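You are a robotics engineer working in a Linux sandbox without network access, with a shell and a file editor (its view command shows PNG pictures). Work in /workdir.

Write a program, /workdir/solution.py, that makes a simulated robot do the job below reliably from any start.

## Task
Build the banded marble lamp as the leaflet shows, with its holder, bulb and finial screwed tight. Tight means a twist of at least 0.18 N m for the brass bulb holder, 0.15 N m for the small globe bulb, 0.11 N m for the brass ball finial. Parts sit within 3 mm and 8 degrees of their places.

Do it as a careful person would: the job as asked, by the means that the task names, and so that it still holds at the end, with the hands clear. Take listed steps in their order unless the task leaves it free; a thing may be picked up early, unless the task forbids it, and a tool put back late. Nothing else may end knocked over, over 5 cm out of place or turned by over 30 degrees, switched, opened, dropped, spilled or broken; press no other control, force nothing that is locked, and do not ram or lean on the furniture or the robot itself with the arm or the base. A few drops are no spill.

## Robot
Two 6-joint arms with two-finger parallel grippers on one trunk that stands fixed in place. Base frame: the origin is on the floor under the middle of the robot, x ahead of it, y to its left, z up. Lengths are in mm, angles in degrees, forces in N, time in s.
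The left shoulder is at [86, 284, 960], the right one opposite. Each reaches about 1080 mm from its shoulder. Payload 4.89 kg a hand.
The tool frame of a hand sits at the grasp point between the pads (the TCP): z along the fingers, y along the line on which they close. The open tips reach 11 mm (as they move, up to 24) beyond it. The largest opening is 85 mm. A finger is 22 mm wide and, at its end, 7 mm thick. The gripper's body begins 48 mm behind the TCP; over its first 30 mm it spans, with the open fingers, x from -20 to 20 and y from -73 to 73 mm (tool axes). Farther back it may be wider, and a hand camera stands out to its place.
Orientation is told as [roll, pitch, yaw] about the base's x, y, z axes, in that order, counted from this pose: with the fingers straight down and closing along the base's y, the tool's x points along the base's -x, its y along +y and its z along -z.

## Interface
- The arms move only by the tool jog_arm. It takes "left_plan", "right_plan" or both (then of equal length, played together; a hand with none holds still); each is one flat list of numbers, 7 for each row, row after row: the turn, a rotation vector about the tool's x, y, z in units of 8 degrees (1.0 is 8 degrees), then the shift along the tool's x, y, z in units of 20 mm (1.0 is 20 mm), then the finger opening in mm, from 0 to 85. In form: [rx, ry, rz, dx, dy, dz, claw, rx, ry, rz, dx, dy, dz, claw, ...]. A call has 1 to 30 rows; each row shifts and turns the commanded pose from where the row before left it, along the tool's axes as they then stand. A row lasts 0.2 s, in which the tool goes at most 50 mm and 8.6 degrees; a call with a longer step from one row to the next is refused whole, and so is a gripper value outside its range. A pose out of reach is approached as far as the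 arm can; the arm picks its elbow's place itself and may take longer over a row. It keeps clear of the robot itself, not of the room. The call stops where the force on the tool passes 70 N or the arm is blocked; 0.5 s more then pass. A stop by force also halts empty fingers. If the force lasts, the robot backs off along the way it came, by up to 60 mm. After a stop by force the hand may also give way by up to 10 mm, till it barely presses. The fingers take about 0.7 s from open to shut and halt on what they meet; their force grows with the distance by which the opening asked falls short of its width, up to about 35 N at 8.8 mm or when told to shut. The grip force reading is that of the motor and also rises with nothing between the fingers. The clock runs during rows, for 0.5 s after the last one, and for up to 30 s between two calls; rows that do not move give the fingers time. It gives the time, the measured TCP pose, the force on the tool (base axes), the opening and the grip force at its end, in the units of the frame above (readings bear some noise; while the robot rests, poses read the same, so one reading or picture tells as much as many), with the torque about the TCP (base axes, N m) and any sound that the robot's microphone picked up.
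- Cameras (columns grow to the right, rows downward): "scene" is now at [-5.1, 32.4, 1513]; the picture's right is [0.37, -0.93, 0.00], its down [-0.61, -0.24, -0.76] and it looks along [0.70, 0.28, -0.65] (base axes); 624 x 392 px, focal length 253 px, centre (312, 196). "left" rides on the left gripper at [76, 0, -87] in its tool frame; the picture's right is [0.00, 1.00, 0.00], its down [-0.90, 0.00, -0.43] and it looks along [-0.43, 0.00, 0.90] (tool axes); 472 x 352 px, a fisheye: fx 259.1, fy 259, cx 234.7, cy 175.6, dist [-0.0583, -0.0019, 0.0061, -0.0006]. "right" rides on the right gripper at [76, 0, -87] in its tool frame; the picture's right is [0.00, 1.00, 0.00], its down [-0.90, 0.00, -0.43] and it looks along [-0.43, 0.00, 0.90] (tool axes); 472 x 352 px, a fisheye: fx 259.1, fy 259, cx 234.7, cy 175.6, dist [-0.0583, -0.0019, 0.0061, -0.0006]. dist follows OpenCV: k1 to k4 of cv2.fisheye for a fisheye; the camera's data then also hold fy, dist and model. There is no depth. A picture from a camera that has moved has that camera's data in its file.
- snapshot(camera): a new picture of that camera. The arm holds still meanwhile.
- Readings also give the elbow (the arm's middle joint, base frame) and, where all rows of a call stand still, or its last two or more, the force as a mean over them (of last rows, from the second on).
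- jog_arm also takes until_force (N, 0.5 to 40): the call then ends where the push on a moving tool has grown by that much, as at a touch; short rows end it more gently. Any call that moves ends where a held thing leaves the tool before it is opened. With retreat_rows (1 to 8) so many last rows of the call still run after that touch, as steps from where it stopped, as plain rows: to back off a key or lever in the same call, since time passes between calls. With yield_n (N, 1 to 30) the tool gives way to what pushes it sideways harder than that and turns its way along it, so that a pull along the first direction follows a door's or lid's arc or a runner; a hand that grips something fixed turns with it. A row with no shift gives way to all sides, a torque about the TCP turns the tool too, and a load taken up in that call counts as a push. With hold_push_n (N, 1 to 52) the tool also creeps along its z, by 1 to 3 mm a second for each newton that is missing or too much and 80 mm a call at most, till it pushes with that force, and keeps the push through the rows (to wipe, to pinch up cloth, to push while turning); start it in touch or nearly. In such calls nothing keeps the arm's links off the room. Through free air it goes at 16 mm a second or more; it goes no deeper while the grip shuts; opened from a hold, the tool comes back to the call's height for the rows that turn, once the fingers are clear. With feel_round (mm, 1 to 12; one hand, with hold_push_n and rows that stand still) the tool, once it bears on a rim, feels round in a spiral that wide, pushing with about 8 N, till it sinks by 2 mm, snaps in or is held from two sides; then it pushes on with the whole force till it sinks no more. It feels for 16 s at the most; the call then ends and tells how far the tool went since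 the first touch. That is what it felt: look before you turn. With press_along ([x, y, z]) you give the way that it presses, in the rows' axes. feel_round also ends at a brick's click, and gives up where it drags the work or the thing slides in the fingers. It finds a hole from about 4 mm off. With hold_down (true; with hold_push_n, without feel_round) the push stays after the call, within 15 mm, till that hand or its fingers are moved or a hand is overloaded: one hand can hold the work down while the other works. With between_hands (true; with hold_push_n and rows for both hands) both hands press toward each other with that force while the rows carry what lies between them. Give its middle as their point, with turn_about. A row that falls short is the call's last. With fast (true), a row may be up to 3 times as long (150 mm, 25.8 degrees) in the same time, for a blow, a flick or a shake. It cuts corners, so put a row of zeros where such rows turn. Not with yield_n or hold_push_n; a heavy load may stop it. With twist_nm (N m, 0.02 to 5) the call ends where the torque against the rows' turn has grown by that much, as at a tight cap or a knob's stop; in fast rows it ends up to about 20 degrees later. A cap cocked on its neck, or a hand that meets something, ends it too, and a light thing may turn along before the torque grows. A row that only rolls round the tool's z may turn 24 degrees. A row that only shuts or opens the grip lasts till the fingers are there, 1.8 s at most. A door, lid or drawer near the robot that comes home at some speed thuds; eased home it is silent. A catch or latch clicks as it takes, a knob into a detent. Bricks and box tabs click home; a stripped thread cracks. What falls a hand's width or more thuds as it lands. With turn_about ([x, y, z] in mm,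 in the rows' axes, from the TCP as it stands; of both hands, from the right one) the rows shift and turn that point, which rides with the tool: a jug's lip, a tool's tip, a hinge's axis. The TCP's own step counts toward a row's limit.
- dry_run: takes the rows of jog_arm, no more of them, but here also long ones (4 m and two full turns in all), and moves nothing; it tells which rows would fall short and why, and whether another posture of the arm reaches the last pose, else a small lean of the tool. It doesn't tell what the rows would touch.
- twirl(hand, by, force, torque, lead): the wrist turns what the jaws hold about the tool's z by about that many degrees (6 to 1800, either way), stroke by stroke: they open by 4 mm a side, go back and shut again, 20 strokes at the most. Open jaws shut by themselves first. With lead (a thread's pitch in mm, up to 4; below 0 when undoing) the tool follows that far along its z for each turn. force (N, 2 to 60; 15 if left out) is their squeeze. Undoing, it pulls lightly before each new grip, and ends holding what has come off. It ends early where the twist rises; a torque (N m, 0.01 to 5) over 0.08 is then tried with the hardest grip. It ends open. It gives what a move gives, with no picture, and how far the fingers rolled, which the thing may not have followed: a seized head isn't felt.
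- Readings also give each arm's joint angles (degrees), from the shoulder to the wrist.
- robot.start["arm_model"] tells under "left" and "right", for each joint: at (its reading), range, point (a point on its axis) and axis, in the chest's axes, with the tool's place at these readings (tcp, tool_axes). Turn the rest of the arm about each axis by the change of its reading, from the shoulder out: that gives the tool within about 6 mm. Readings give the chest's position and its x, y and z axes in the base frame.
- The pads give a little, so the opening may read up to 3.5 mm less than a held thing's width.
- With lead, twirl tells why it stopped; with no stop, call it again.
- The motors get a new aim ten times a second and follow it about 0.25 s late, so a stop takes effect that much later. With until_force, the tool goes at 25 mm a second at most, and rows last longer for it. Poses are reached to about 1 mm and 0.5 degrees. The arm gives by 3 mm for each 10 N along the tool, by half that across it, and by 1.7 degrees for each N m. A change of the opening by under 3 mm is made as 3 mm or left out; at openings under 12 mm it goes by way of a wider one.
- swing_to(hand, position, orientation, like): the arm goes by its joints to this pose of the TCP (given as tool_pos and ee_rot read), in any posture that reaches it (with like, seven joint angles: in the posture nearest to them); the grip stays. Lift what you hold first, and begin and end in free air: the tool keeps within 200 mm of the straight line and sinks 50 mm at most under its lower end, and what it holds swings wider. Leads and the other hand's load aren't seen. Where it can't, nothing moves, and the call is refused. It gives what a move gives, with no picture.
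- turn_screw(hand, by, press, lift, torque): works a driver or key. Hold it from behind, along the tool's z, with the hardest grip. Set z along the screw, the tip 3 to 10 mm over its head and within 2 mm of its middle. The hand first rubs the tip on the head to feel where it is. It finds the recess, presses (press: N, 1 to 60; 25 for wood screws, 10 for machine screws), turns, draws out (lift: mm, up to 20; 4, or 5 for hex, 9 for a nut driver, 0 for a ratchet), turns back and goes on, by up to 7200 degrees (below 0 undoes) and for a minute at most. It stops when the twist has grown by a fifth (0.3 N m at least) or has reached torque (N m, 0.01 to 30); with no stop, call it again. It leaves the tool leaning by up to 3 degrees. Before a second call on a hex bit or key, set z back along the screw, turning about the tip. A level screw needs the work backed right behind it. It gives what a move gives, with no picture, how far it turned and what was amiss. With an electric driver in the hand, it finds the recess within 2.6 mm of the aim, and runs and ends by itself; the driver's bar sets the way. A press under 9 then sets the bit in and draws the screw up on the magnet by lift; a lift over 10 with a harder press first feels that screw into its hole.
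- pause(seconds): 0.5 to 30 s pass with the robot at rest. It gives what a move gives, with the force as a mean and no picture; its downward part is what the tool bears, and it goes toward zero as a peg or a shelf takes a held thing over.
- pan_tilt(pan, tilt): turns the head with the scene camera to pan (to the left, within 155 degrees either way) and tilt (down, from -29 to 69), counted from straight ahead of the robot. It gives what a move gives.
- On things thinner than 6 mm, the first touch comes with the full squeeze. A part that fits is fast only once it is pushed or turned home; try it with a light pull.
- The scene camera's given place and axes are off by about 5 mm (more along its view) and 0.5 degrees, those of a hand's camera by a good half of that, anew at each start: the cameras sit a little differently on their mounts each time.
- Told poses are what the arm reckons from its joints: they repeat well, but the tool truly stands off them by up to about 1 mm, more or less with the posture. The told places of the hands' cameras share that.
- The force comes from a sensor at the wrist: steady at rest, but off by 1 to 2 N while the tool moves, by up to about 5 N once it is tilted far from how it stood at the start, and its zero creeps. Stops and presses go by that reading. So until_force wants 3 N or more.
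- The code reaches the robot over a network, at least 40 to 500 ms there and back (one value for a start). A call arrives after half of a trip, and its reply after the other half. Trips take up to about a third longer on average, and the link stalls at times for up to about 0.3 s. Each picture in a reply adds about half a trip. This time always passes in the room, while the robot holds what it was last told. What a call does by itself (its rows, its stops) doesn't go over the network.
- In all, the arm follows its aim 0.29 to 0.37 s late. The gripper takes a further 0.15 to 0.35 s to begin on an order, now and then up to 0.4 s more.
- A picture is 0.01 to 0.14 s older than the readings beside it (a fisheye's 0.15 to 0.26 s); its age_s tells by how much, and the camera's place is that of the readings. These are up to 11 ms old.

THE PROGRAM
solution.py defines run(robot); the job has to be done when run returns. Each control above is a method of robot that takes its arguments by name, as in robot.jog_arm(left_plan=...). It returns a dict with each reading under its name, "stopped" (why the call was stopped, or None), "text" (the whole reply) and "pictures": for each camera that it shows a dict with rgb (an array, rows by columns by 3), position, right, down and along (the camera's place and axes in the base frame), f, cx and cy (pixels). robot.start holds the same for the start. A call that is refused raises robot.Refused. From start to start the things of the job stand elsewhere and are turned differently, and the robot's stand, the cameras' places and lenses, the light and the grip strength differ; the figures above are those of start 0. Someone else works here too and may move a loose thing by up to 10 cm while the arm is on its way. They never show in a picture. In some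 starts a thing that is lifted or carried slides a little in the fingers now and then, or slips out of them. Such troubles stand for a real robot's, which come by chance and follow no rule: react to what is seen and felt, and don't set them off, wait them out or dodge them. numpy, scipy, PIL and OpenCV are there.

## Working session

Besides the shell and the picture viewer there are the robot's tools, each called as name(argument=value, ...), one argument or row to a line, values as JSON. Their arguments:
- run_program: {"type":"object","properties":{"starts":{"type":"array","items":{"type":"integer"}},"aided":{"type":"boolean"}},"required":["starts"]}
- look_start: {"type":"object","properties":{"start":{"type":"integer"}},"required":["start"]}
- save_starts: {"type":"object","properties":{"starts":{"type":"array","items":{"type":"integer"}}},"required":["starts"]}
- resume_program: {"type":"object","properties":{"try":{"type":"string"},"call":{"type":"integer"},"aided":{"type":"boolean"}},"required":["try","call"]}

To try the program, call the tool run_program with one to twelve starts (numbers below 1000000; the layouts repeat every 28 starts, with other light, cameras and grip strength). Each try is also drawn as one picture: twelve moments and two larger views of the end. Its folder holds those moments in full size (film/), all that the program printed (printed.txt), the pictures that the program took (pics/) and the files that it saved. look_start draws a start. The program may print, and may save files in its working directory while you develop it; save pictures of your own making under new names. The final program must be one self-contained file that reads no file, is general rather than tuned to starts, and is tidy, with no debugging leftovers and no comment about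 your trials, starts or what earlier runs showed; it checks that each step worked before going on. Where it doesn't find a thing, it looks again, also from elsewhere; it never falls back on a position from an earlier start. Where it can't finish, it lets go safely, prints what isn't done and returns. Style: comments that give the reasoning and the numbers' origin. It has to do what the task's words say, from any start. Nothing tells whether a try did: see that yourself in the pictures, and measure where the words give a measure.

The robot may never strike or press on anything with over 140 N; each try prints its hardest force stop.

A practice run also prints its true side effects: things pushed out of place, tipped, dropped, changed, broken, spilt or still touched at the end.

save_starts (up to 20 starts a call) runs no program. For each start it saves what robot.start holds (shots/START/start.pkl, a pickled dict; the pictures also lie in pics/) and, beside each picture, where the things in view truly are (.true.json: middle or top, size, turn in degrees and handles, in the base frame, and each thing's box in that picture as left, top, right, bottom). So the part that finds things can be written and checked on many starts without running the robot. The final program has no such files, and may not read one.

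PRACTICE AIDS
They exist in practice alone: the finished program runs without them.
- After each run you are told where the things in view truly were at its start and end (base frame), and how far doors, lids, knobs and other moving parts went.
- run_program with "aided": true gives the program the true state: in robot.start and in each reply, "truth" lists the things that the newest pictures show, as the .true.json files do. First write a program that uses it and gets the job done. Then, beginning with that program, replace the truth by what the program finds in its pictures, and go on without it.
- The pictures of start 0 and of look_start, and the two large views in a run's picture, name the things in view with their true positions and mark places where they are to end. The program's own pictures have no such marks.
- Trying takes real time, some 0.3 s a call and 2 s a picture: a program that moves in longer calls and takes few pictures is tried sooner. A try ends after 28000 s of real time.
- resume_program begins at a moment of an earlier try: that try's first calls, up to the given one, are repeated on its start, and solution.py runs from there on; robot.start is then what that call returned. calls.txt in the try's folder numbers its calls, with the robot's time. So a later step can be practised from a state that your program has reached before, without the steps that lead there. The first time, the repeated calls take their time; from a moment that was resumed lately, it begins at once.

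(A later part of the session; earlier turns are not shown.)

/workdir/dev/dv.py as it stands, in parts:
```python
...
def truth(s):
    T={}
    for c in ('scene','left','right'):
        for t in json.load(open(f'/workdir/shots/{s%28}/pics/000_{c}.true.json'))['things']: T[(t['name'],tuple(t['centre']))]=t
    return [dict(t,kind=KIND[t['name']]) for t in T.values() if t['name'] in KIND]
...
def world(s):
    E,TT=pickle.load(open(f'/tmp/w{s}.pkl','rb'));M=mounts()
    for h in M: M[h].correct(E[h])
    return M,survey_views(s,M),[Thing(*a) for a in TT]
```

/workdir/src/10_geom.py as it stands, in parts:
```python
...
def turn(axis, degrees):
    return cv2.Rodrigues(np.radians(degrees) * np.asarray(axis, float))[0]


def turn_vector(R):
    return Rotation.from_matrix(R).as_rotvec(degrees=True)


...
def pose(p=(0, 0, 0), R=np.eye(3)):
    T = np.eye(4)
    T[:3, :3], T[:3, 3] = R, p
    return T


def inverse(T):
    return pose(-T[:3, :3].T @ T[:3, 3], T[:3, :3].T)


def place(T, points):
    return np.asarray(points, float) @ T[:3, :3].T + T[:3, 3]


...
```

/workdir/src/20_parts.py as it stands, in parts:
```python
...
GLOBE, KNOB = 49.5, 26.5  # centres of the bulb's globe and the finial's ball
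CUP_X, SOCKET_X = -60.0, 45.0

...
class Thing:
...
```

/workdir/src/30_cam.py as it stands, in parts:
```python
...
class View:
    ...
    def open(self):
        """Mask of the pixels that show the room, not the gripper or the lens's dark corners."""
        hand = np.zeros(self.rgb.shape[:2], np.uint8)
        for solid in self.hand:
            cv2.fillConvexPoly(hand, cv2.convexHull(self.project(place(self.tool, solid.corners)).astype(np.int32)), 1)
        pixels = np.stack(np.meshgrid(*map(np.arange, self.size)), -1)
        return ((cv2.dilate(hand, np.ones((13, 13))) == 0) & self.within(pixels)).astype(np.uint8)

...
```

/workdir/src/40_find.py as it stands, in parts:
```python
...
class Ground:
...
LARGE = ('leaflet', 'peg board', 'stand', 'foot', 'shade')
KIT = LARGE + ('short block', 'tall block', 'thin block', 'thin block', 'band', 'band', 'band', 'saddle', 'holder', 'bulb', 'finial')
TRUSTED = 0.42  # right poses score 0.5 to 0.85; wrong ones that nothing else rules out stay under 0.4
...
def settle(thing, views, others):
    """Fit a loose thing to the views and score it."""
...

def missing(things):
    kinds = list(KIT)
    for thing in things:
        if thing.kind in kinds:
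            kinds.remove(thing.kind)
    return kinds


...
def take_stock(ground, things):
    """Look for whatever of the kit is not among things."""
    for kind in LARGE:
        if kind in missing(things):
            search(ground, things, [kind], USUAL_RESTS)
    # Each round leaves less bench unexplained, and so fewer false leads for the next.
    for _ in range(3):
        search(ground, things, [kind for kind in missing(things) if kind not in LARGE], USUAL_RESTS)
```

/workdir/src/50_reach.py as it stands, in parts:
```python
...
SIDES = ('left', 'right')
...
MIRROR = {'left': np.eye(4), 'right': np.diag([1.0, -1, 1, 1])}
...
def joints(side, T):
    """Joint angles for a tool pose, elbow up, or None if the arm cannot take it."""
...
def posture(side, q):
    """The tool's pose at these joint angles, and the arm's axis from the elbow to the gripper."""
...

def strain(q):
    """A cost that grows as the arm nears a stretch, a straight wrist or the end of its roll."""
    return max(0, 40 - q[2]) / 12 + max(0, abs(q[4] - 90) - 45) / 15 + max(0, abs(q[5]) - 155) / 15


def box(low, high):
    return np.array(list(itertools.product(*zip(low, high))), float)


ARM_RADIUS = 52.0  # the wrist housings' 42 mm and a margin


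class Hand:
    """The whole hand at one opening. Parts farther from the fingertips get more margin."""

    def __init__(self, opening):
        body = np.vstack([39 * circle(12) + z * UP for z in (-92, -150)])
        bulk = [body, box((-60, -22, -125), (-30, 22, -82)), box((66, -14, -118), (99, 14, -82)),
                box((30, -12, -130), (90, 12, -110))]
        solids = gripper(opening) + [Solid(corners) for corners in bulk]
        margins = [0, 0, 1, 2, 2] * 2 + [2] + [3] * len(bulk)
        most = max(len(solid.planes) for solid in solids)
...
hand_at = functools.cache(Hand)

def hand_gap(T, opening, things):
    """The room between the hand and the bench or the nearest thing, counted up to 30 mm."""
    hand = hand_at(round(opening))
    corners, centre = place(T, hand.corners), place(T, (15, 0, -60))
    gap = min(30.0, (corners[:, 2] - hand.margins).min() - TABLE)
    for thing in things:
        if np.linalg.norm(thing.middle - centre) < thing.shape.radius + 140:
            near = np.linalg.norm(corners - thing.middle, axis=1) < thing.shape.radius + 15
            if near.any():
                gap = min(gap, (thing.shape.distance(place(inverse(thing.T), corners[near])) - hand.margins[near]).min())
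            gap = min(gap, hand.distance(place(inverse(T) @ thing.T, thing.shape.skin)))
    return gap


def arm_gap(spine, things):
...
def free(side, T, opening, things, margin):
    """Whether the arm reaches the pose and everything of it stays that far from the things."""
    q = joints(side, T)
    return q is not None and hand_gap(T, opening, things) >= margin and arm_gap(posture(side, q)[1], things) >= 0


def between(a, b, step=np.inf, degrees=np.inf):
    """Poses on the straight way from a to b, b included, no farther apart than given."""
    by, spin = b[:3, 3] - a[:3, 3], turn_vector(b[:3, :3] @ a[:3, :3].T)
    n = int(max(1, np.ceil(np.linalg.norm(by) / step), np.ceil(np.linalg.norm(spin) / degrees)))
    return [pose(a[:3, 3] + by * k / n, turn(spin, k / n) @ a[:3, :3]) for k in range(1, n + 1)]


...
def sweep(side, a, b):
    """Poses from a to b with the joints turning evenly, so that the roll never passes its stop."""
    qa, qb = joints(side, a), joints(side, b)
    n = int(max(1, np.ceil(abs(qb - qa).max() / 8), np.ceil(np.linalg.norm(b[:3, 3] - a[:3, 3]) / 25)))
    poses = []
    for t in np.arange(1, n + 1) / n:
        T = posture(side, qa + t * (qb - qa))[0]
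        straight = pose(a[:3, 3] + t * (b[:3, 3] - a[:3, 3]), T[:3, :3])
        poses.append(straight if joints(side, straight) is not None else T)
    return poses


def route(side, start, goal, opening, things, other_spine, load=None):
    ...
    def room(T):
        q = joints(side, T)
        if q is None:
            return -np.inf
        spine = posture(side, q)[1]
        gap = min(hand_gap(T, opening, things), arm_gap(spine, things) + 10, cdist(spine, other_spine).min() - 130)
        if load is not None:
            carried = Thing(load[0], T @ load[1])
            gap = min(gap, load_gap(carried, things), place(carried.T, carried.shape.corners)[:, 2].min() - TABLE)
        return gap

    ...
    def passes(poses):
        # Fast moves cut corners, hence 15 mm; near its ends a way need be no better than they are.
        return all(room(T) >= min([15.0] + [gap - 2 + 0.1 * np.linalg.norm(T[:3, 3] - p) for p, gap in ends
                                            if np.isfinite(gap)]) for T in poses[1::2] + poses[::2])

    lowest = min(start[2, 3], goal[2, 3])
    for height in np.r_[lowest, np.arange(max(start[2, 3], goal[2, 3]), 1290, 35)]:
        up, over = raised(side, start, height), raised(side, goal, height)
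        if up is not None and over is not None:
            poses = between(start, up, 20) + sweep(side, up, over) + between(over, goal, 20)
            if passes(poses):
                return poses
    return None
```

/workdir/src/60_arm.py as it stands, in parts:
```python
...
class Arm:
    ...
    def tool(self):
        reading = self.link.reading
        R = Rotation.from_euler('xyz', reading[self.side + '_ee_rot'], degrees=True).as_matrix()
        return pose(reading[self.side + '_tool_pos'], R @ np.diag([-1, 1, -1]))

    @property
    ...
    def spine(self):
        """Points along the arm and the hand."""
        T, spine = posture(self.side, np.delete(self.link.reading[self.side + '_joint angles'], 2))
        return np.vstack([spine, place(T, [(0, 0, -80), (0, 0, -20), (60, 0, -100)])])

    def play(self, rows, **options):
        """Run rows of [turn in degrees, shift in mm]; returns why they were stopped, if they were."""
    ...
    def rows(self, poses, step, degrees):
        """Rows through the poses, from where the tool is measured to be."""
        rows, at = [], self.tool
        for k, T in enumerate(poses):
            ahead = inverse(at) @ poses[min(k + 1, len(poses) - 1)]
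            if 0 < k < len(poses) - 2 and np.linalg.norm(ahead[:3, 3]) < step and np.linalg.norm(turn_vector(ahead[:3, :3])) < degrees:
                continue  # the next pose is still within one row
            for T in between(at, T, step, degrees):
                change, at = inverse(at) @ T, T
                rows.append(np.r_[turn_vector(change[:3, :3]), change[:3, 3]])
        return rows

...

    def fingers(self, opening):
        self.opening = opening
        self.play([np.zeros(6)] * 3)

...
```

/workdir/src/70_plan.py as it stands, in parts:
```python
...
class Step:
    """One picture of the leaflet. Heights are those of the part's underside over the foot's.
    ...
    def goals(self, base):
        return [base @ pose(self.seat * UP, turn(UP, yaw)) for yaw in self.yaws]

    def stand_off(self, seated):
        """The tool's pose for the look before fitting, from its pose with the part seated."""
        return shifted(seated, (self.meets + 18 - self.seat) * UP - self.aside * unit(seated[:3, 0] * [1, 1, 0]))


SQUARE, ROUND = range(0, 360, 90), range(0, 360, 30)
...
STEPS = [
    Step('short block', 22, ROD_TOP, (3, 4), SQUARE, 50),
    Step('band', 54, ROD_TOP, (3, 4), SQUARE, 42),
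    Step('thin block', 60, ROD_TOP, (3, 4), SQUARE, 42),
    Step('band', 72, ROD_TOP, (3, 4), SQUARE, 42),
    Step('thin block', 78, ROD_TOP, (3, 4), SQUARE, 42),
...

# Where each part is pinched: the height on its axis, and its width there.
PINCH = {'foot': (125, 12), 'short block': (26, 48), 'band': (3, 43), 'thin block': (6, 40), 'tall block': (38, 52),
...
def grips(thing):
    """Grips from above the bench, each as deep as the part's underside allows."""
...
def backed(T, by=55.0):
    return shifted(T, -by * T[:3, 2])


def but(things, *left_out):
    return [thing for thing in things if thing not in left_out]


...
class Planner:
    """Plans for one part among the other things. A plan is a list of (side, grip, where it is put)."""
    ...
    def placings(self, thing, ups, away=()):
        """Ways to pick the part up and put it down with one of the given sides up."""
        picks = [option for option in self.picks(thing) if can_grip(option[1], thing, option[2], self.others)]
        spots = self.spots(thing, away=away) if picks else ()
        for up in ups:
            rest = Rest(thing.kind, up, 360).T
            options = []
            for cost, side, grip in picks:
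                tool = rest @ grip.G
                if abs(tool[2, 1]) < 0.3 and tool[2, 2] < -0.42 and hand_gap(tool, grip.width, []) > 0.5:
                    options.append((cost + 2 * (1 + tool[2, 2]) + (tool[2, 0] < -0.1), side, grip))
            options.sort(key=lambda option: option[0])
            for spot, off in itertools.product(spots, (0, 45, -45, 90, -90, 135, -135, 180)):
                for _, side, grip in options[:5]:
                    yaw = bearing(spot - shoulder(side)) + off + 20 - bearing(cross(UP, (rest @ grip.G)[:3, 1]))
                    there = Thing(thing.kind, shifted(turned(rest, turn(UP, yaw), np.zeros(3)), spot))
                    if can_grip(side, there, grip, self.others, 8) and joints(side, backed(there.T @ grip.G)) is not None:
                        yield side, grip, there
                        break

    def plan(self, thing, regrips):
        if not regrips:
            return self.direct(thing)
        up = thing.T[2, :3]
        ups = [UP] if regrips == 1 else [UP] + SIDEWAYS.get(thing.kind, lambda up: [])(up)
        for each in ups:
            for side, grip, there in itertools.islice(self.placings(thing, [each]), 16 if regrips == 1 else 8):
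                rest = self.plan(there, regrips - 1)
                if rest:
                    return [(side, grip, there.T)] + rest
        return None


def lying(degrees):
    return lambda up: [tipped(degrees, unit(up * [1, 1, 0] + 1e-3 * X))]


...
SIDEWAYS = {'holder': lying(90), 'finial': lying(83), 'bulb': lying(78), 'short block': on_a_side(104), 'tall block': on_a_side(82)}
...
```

```bash
cd /workdir; python3 - <<'E'
import re
p='src/50_reach.py';s=open(p).read()
s=s.replace('''def hand_gap(T, opening, things):
    """The room between the hand and the bench or the nearest thing, counted up to 30 mm."""
    hand = hand_at(round(opening))
    corners, centre = place(T, hand.corners), place(T, (15, 0, -60))
    gap = min(30.0, (corners[:, 2] - hand.margins).min() - TABLE)
''','''def bench_gap(T, opening):
    hand = hand_at(round(opening))
    return (place(T, hand.corners)[:, 2] - hand.margins).min() - TABLE


def hand_gap(T, opening, things):
    """The room between the hand and the nearest thing, counted up to 30 mm."""
    hand = hand_at(round(opening))
    corners, centre, gap = place(T, hand.corners), place(T, (15, 0, -60)), 30.0
''')
s=s.replace('''    return q is not None and hand_gap(T, opening, things) >= margin and arm_gap(posture(side, q)[1], things) >= 0
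''','''    return (q is not None and bench_gap(T, opening) > 0.5 and hand_gap(T, opening, things) >= margin
            and arm_gap(posture(side, q)[1], things) >= 0)
''')
s=s.replace("np.ceil(np.linalg.norm(b[:3, 3] - a[:3, 3]) / 25)))","np.ceil(np.linalg.norm(b[:3, 3] - a[:3, 3]) / 32)))")
s=s.replace("gap = min(hand_gap(T, opening, things), arm_gap(spine, things) + 10, cdist(spine, other_spine).min() - 130)",
"gap = min(bench_gap(T, opening), hand_gap(T, opening, things), arm_gap(spine, things) + 10,\n                  cdist(spine, other_spine).min() - 130)")
s=s.replace('''            poses = between(start, up, 20) + sweep(side, up, over) + between(over, goal, 20)
            if passes(poses):
                return poses
''','''            # Each leg ends with a pose twice, so that the arm, which lags, does not cut the corner.
            poses = between(start, up, 20) + [up] + sweep(side, up, over) + [over] + between(over, goal, 20)
            if passes(poses):
                return poses
''')
s=s.replace("# Fast moves cut corners, hence 15 mm; near its ends a way need be no better than they are.","# 15 mm cover the arm's sway and the survey's errors; near its ends a way need be no better than they are.")
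open(p,'w').write(s)

p='src/60_arm.py';s=open(p).read()
s=s.replace('''        for k, T in enumerate(poses):
            ahead = inverse(at) @ poses[min(k + 1, len(poses) - 1)]
            if 0 < k < len(poses) - 2 and np.linalg.norm(ahead[:3, 3]) < step and np.linalg.norm(turn_vector(ahead[:3, :3])) < degrees:
                continue  # the next pose is still within one row
            for T in between(at, T, step, degrees):
''','''        for goal in poses:
            for T in between(at, goal, step, degrees):
''')
open(p,'w').write(s)

p='src/70_plan.py';s=open(p).read()
s=s.replace("and hand_gap(tool, grip.width, []) > 0.5","and bench_gap(tool, grip.width) > 0.5")
s=s.replace('''        up = thing.T[2, :3]
        ups = [UP] if regrips == 1 else [UP] + SIDEWAYS.get(thing.kind, lambda up: [])(up)
        for each in ups:
            for side, grip, there in itertools.islice(self.placings(thing, [each]), 16 if regrips == 1 else 8):
''','''        ups = {'bulb': [], 'harp': []}.get(thing.kind, [UP])  # these two do not stand by themselves
        if regrips > 1 or thing.kind == 'bulb':
            ups = ups + SIDEWAYS.get(thing.kind, lambda up: [])(thing.T[2, :3])
        for up in ups:
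            for side, grip, there in itertools.islice(self.placings(thing, [up]), 16 if regrips == 1 else 8):
''')
s=s.replace('''# Where each part is pinched''','''# The stand's spare cup holds the bulb upright while the hand changes to a grip from above.
CUP = Step('bulb', BOARD, 30, (-3, 4, 3, -4, 5, -2, 2), ROUND, 0)

# Where each part is pinched''')
open(p,'w').write(s)
E
cd dev; sed -i 's/^def lying(/def lying_thing(/' dv.py; cat > t17.py <<'E'
from dv import *
M,V,TH=world(0);bench=Ground(V).bench
foot=[t for t in TH if t.kind=='foot'][0];foot.T=pose((740,90,740),turn(UP,0));lamp=[foot]
sd=[t for t in TH if t.kind=='stand'][0];TH.append(Thing('harp',sd.T@pose((SOCKET_X,0,12))))
for st in STEPS[:9]+[CUP]+STEPS[9:]:
    t=[t for t in TH if t.kind==st.kind and t not in lamp][0];t0=time.time()
    base=foot.T if st is not CUP else sd.T@pose((CUP_X,0,0))
    P=Planner(but(TH,t),bench,st,base)
    for k in range(3):
        p=P.plan(t,k)
        if p:break
    print(st.kind,f'{time.time()-t0:.1f}s',p and [(s,g.lean,g.width,T[:3,3].round()) for s,g,T in p])
    if not p:
        g=[g for g in grips(Thing(st.kind,pose())) if g.lean==0][0];T=st.goals(base)[0]@g.G
        for Q in [T, st.stand_off(T), backed(T)]: print(Q[:3,3],[(o.kind,round(hand_gap(Q,g.opening,[o]),1)) for o in lamp[-4:]])
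    t.T=p[-1][2] if p else st.goals(base)[0]
    if st is not CUP:lamp.append(t)
E
python3 t17.py
```

```text
short block 0.1s [('left', 4, np.float64(50.0), array([740.,  90., 762.]))]
band 0.0s [('left', 3, 43, array([740.,  90., 794.]))]
thin block 0.0s [('left', 3, 40, array([740.,  90., 800.]))]
band 0.0s [('left', 3, 43, array([740.,  90., 812.]))]
thin block 0.0s [('left', 3, 40, array([740.,  90., 818.]))]
band 0.0s [('left', 3, 43, array([740.,  90., 830.]))]
tall block 0.0s [('left', 3, np.float64(51.0), array([740.,  90., 836.]))]
saddle 0.0s [('left', 0, 32, array([740.,  90., 880.]))]
holder 0.4s [('left', 4, 30, array([ 720., -350.,  740.])), ('right', 0, 30, array([740.,  90., 886.]))]
bulb 0.2s [('right', -6, 45, array([ 752., -335.,  751.])), ('right', -3, 45, array([669., -78., 748.]))]
bulb 0.3s [('left', 0, 45, array([740.,  90., 909.]))]
harp 0.0s [('left', 0, 21, array([740.,  90., 886.]))]
shade 0.2s [('right', 1, 2, array([740.,  90., 902.]))]
finial 7.6s [('left', 8, 27, array([794., 291., 750.])), ('left', 4, 27, array([810., 280., 740.])), ('left', 0, 27, array([ 740.,   90., 1004.]))]
```

```bash
cd /workdir; head -c 900 runs/008_start16/calls.txt; ls runs/008_start16 runs/008_start16/pics | head -30; cat runs/008_start16/printed.txt | head -40; cat runs/008_start16/pics/$(ls runs/008_start16/pics | sed -n 7p)
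```

```text
1 2.3 s jog_arm
2 3.9 s jog_arm
3 6.1 s jog_arm
4 7.9 s jog_arm
5 8.1 s snapshot
6 10.0 s jog_arm
7 12.2 s jog_arm
8 12.4 s snapshot
9 14.5 s jog_arm
10 16.1 s jog_arm
11 23.1 s jog_arm
12 25.7 s jog_arm
13 25.9 s snapshot
14 28.0 s jog_arm
15 28.2 s snapshot
16 30.1 s jog_arm
17 30.4 s snapshot
18 47.9 s jog_arm
19 49.1 s jog_arm
20 49.3 s snapshot
21 66.8 s jog_arm
22 68.0 s jog_arm
23 68.2 s snapshot
24 85.6 s jog_arm
25 86.8 s jog_arm
26 87.0 s snapshot
27 104.5 s jog_arm
28 107.2 s jog_arm
29 108.7 s jog_arm
30 108.8 s snapshot
31 109.2 s snapshot
32 110.4 s jog_arm
33 114.9 s jog_arm
34 116.7 s jog_arm
35 116.9 s snapshot
36 118.6 s jog_arm
37 120.6 s jog_arm
38 120.8 s snapshot
39 122.9 s jog_arm
40 124.5 s jog_arm
41 131.5 s jog_arm
42 135.5 s jog_arm
43 135.7 s snapshot
44 137.8 s jog_arm
45 138.0 s snapshot
46 139.4 s jog_arm
47 139.6 s snapshot
48 151.3 s jog_arm
49 153.5 s joruns/008_start16:
calls.txt
film
film.png
log.pkl
pics
printed.txt
solution.py

runs/008_start16/pics:
000_left.json
000_left.png
000_right.json
000_right.png
000_scene.json
000_scene.png
006_left.json
006_left.png
010_left.json
010_left.png
016_left.json
016_left.png
018_left.json
018_left.png
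021_left.json
021_left.png
025_left.json
025_left.png
029_left.json
029_left.png
12s short grasp [845.6, 408.6, 777.4] [0.0, 37.8, 98.8] F [0.5, -1.8, 0.6] T [0.29, 0.09, -0.03] w 0.0 35.6 
14s lift [845.8, 408.8, 807.9] [0.0, 37.8, 98.8] F [1.5, -2.0, -0.2] T [0.23, 0.19, -0.12] w 0.0 36.3 
  STOP stopped in row 6 (left hand): the force on the tool changed by as much as was asked; the commanded pose now lies on the row's line, as far along as th
30s down bottom=[705.5  72.1 890.8] [698.8, 72.1, 928.6] [0.0, 38.0, -179.9] F [0.8, 0.6, -1.2] T [-0.09, -0.14, -0.04] w 0.0 34.7 
48s feel bottom=[702.9  73.9 890.3] [696.1, 73.9, 928.1] [0.1, 38.2, -179.8] F [-3.0, 1.3, 6.7] T [0.0, -0.15, 0.0] w 0.0 36.7 {'the left tool went since the first touch': [-2.7, 1.6, -0.5]}
  STOP stopped in row 3 (left hand): the force on the tool changed by as much as was asked; the commanded pose now lies on the row's line, as far along as th
49s down bottom=[702.7  73.7 890.2] [695.8, 73.8, 928.0] [0.2, 38.3, -179.8] F [-1.1, 0.5, -1.2] T [-0.08, -0.09, -0.05] w 0.0 35.9 
67s feel bottom=[698.4  69.4 886.4] [691.6, 69.3, 924.2] [0.3, 38.2, -178.0] F [-3.7, 1.9, 6.2] T [-0.1, -0.19, -0.08] w 0.0 36.3 {'the left tool went since the first touch': [-4.8, -4.8, -4.0]}
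  STOP stopped in row 2 (left hand): the force on the tool changed by as much as was asked; the commanded pose now lies on the row's line, as far along as th
68s down bottom=[698.4  69.4 886.4] [691.5, 69.3, 924.2] [0.2, 38.3, -178.0] F [-3.3, 1.2, -0.7] T [-0.11, -0.12, -0.1] w 0.0 36.1 
86s feel bottom=[693.9  69.8 882.6] [686.6, 69.2, 920.3] [0.1, 39.0, -174.5] F [-2.7, 4.3, 5.7] T [0.0, -0.32, -0.02] w 0.0 36.0 {'the left tool went since the first touch': [-5.0, -0.1, -3.9]}
  STOP stopped in row 2 (left hand): the force on the tool changed by as much as was asked; the commanded pose now lies on the row's line, as far along as th
87s down bottom=[693.6  69.7 882.5] [686.4, 69.1, 920.2] [0.2, 38.8, -174.4] F [-2.2, 1.0, -0.7] T [-0.08, -0.15, -0.07] w 0.0 36.1 
104s feel bottom=[688.5  69.9 877.8] [680.8, 68.9, 915.4] [0.4, 39.7, -170.6] F [-5.9, -4.7, 5.8] T [-0.05, -0.35, -0.17] w 0.0 34.8 {'the left tool went since the first touch': [-5.6, 0.4, -5.1]}
    [('marble la', [707.0, 71.0, 821.0], 90.0)]
go err left [ 2.7  2.3 -4. ]
go err left [ 1.   3.4 -3.4]
121s band grasp [725.0, 451.6, 775.5] [-0.2, 37.3, -176.9] F [0.2, -1.1, -2.2] T [-0.2, -0.23, -0.13] w 42.8 44.5 
123s lift [724.8, 452.4, 805.6] [-0.4, 37.3, -176.9] F [-0.1, 1.3, -3.3] T [-0.12, -0.2, -0.1] w 42.8 44.7 
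go err left [ 1.9  2.6 -4.6]
  STOP stopped in row 3 (left hand): the force on the tool changed by as much as was asked; the commanded pose now lies on the row's line, as far along as th
139s down bottom=[709.4  73.5 899.8] [702.3, 73.5, 920.4] [0.0, 37.5, -179.7] F [-0.1, 1.0, -2.2] T [-0.08, -0.18, -0.06] w 42.8 44.4 
151s feel bottom=[704.7  71.6 819.7] [697.6, 71.6, 840.3] [0.2, 37.6, -179.7] F [-0.2, 1.3, -2.8] T [-0.12, -0.16, -0.09] w 42.8 44.6 {'the left tool went since the first touch': [-4.4, -1.8, -79.8]}
154s down bottom=[704.8  71.7 789. ] [697.7, 71.7, 809.6] [0.2, 37.6, -179.7] F [-0.1, 1.3, -3.0] T [-0.14, -0.18, -0.1] w 42.8 44.0 
    [('marble la', [707.0, 71.0, 821.0], 90.0), ('brass ban', [706.0, 71.0, 769.0], -90.0)]
169s thin grasp [782.2, 243.8, 766.1] [-0.1, 38.2, 125.8] F [0.5, -0.9, -0.5] T [0.09, 0.05, 0.0] w 40.0 44.1 
171s lift [782.0, 243.5, 795.1] [-0.1, 38.2, 125.8] F [0.9, -1.0, -1.8] T [0.06, 0.05, -0.01] w 40.0 44.7 
190s down bottom=[708.7  71.2 794.4] [701.1, 71.3, 820.7] [0.3, 38.3, -179.8] F [-0.2, 0.8, -2.5] T [-0.06, -0.18, -0.04] w 40.0 44.1 
    [('marble la', [707.0, 71.0, 821.0], 90.0), ('thin marb', [706.0, 71.0, 778.0], -90.0), ('brass ban', [706.0, 71.0, 769.0], -90.0)]
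go err left [ 2.2  1.3 -2.3]
206s band grasp [724.9, 523.6, 777.1] [0.2, 38.2, -177.0] F [-0.6, 1.1, -2.3] T [-0.09, -0.24, -0.08] w 43.2 44.4 
208s lift [724.9, 523.8, 806.9] [0.2, 38.2, -176.9] F [-0.2, 1.2, -3.6] T [-0.1, -0.24, -0.09] w 43.2 43.6 
229s down bottom=[708.9  70.8 805.5] [701.5, 70.9, 826.0] [0.4, 38.5, -179.8] F [2.8, 1.2, -1.2] T [-0.1, -0.24, -0.04] w 43.2 43.8 
    [('thin marb', [706.0, 71.0, 778.0], -90.0), ('brass ban', [706.0, 71.0, 787.0], -90.0), ('brass ban', [706.0, 71.0, 769.0], -90.0)]
244s thin grasp [928.4, 313.1, 764.8] [-0.1, 38.3, 136.7] F [0.5, -0.7, -0.9] T [0.04, -0.02, 0.01] w 40.0 44.2 
246s lift [928.3, 313.1, 794.6] [-0.1, 38.3, 136.7] F [0.4, -0.6, -1.8] T [0.01, -0.02, 0.0] w 40.0 44.0 
  STOP stopped in row 6 (left hand): the force on the tool changed by as much as was asked; the commanded pose now lies on the row's line, as far along as th
262s down bottom=[708.5  70.9 887.3] [701.0, 71.0, 913.6] [0.2, 38.2, -179.8] F [-0.1, 1.2, -3.2] T [-0.11, -0.24, -0.09] w 40.0 44.1 
276s feel bottom=[708.5  70.8 807.5] [701.0, 70.9, 833.8] [0.2, 38.2, -179.8] F [-0.4, 1.0, -2.1] T [-0.09, -0.18, -0.05] w 40.0 44.1 
277s down bottom=[708.7  70.8 812.3] [701.2, 70.9, 838.6] [0.2, 38.2, -179.8] F [-0.2, 1.1, -2.8] T [-0.11, -0.2, -0.08] w 40.0 44.7 
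{"position": [846.6, 401.9, 938.2], "right": [-0.9882, -0.1533, 0.0011], "down": [-0.15, 0.9656, -0.2125], "along": [0.0314, -0.2101, -0.9772], "f": 259.1, "cx": 234.7, "cy": 175.6, "fy": 259.0, "dist": [-0.0583, -0.0019, 0.0061, -0.0006], "model": "fisheye", "age_s": 0.21}
```

```bash
cd /workdir; python3 - <<'E'
p='src/50_reach.py';s=open(p).read()
s=s.replace('''def strain(q):
    """A cost that grows as the arm nears a stretch, a straight wrist or the end of its roll."""
    return max(0, 40 - q[2]) / 12 + max(0, abs(q[4] - 90) - 45) / 15 + max(0, abs(q[5]) - 155) / 15
''','''def strain(q):
    """A cost for reaching far across, and for nearing a stretch, a straight wrist or the end of the roll."""
    return max(0, q[0] - 30) / 6 + max(0, 40 - q[2]) / 12 + max(0, abs(q[4] - 90) - 45) / 15 + max(0, abs(q[5]) - 155) / 15


def hand_down(yaw=0.0, pitch=0.0, roll=0.0):
    """The tool's axes for an orientation as the robot tells it."""
    return turn(UP, yaw) @ turn(Y, pitch) @ turn(X, roll) @ np.diag([-1, 1, -1])


def spine_of(side, q):
    """Points along the arm and the hand."""
    T, spine = posture(side, q)
    return np.vstack([spine, place(T, [(0, 0, -80), (0, 0, -20), (60, 0, -100)])])


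# One arm works at a time. The other waits short of the bench, about where the arms start.
OTHER = {'left': 'right', 'right': 'left'}
PARK = {side: pose(place(MIRROR[side], (500, 500, 1100)), hand_down()) for side in SIDES}
PARKED = {side: spine_of(side, joints(side, PARK[side])) for side in SIDES}
''')
s=s.replace('''    return (q is not None and bench_gap(T, opening) > 0.5 and hand_gap(T, opening, things) >= margin
            and arm_gap(posture(side, q)[1], things) >= 0)
''','''    if q is None or bench_gap(T, opening) < 0.5 or hand_gap(T, opening, things) < margin:
        return False
    spine = posture(side, q)[1]
    return arm_gap(spine, things) >= 0 and cdist(spine, PARKED[OTHER[side]]).min() > 165
''')
open(p,'w').write(s)

p='src/60_arm.py';s=open(p).read()
s=s.replace('''        R = Rotation.from_euler('xyz', reading[self.side + '_ee_rot'], degrees=True).as_matrix()
        return pose(reading[self.side + '_tool_pos'], R @ np.diag([-1, 1, -1]))
''','''        return pose(reading[self.side + '_tool_pos'], hand_down(*reading[self.side + '_ee_rot'][::-1]))
''')
s=s.replace('''        """Points along the arm and the hand."""
        T, spine = posture(self.side, np.delete(self.link.reading[self.side + '_joint angles'], 2))
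        return np.vstack([spine, place(T, [(0, 0, -80), (0, 0, -20), (60, 0, -100)])])
''','''        return spine_of(self.side, np.delete(self.link.reading[self.side + '_joint angles'], 2))
''')
s=s.replace('''    def fingers(self, opening):''','''    def feel_round(self, push=8.0):
        """Search in a spiral with the held part, pressing straight down, till it sinks."""
        self.play([np.zeros(6)] * 3, hold_push_n=push, feel_round=3, press_along=list(-self.tool[2, :3]))

    def fingers(self, opening):''')
open(p,'w').write(s)

p='src/40_find.py';s=open(p).read()
s=s.replace("KIT = LARGE + ('short block',","KIT = LARGE + ('harp', 'short block',")
s=s.replace('''    # Each round leaves''','''    for stand in of_kind(things, 'stand') if 'harp' in missing(things) else ():
        harp = Thing('harp', stand.T @ pose((SOCKET_X, 0, HARP_SEAT)), level=False)
        if (settle(harp, ground.views, things) or 0) > TRUSTED:
            things.append(harp)
    # Each round leaves''')
s=s.replace('''def missing(things):''','''def of_kind(things, kind):
    return [thing for thing in things if thing.kind == kind]


def missing(things):''')
open(p,'w').write(s)
p='src/20_parts.py';s=open(p).read()
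s=s.replace("CUP_X, SOCKET_X = -60.0, 45.0","CUP_X, SOCKET_X, HARP_SEAT = -60.0, 45.0, 12.0  # on the stand")
open(p,'w').write(s)
E
cd dev; cat > t19.py <<'E'
from dv import *
for s in range(12):
    M,V,TH=world(s);sd=of_kind(TH,'stand')[0]
    h=Thing('harp',sd.T@pose((SOCKET_X,0,HARP_SEAT)),False);sc=settle(h,V,TH);D=inverse(sd.T)@h.T
    a=[a for a in truth(s) if a['kind']=='harp'][0]
    print(s,round(sc,2),D[:3,3],turn_vector(D[:3,:3]),h.middle-a['centre'],a['tilt'],a['size'] if 'size' in a else '')
E
python3 t19.py
```

```text
0 0.7 [45.5  -0.03 11.13] [-0.92 -0.22  0.43] [ 0.12 -0.36 -0.86] 1 [88.0, 22.0, 130.0]
1 0.74 [46.21 -0.26 11.47] [-1.33 -0.7  -0.08] [-0.59 -0.7  -0.54] 1 [88.0, 22.0, 130.0]
2 0.69 [45.05 -1.1  11.49] [-1.28 -0.12  0.23] [-0.21 -0.41 -0.52] 1 [88.0, 22.0, 130.0]
3 0.74 [45.67 -0.59 10.77] [-1.28  0.02  0.21] [-0.43 -0.21 -1.23] 1 [88.0, 22.0, 130.0]
4 0.63 [45.77 -0.65 12.15] [-1.23 -0.58 -0.77] [ 0.17 -0.49  0.15] 1 [88.0, 22.0, 130.0]
5 0.68 [44.52  0.16 11.8 ] [-1.37  0.02  0.88] [-0.25  0.1  -0.21] 1 [88.0, 22.0, 130.0]
6 0.66 [44.47  1.19 12.01] [-0.87 -0.34  0.31] [0.7  0.02 0.02] 1 [88.0, 22.0, 130.0]
7 0.74 [46.21 -0.13 12.07] [-1.21 -0.53  0.08] [-0.07  0.17  0.06] 1 [88.0, 22.0, 130.0]
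8 0.66 [47.   -0.33 11.43] [-1.52 -1.15  0.08] [ 0.21 -1.6  -0.59] 1 [88.0, 22.0, 130.0]
9 0.66 [46.81  0.33 11.76] [-1.09 -1.38  0.24] [ 0.65 -0.86 -0.25] 1 [88.0, 22.0, 130.0]
10 0.7 [45.63  0.76 11.3 ] [-0.75 -0.33  0.36] [-0.01 -0.51 -0.69] 1 [88.0, 22.0, 130.0]
11 0.69 [45.43  0.12 12.79] [-0.76 -0.26 -0.17] [-0.28 -1.48  0.8 ] 1 [88.0, 22.0, 130.0]
```

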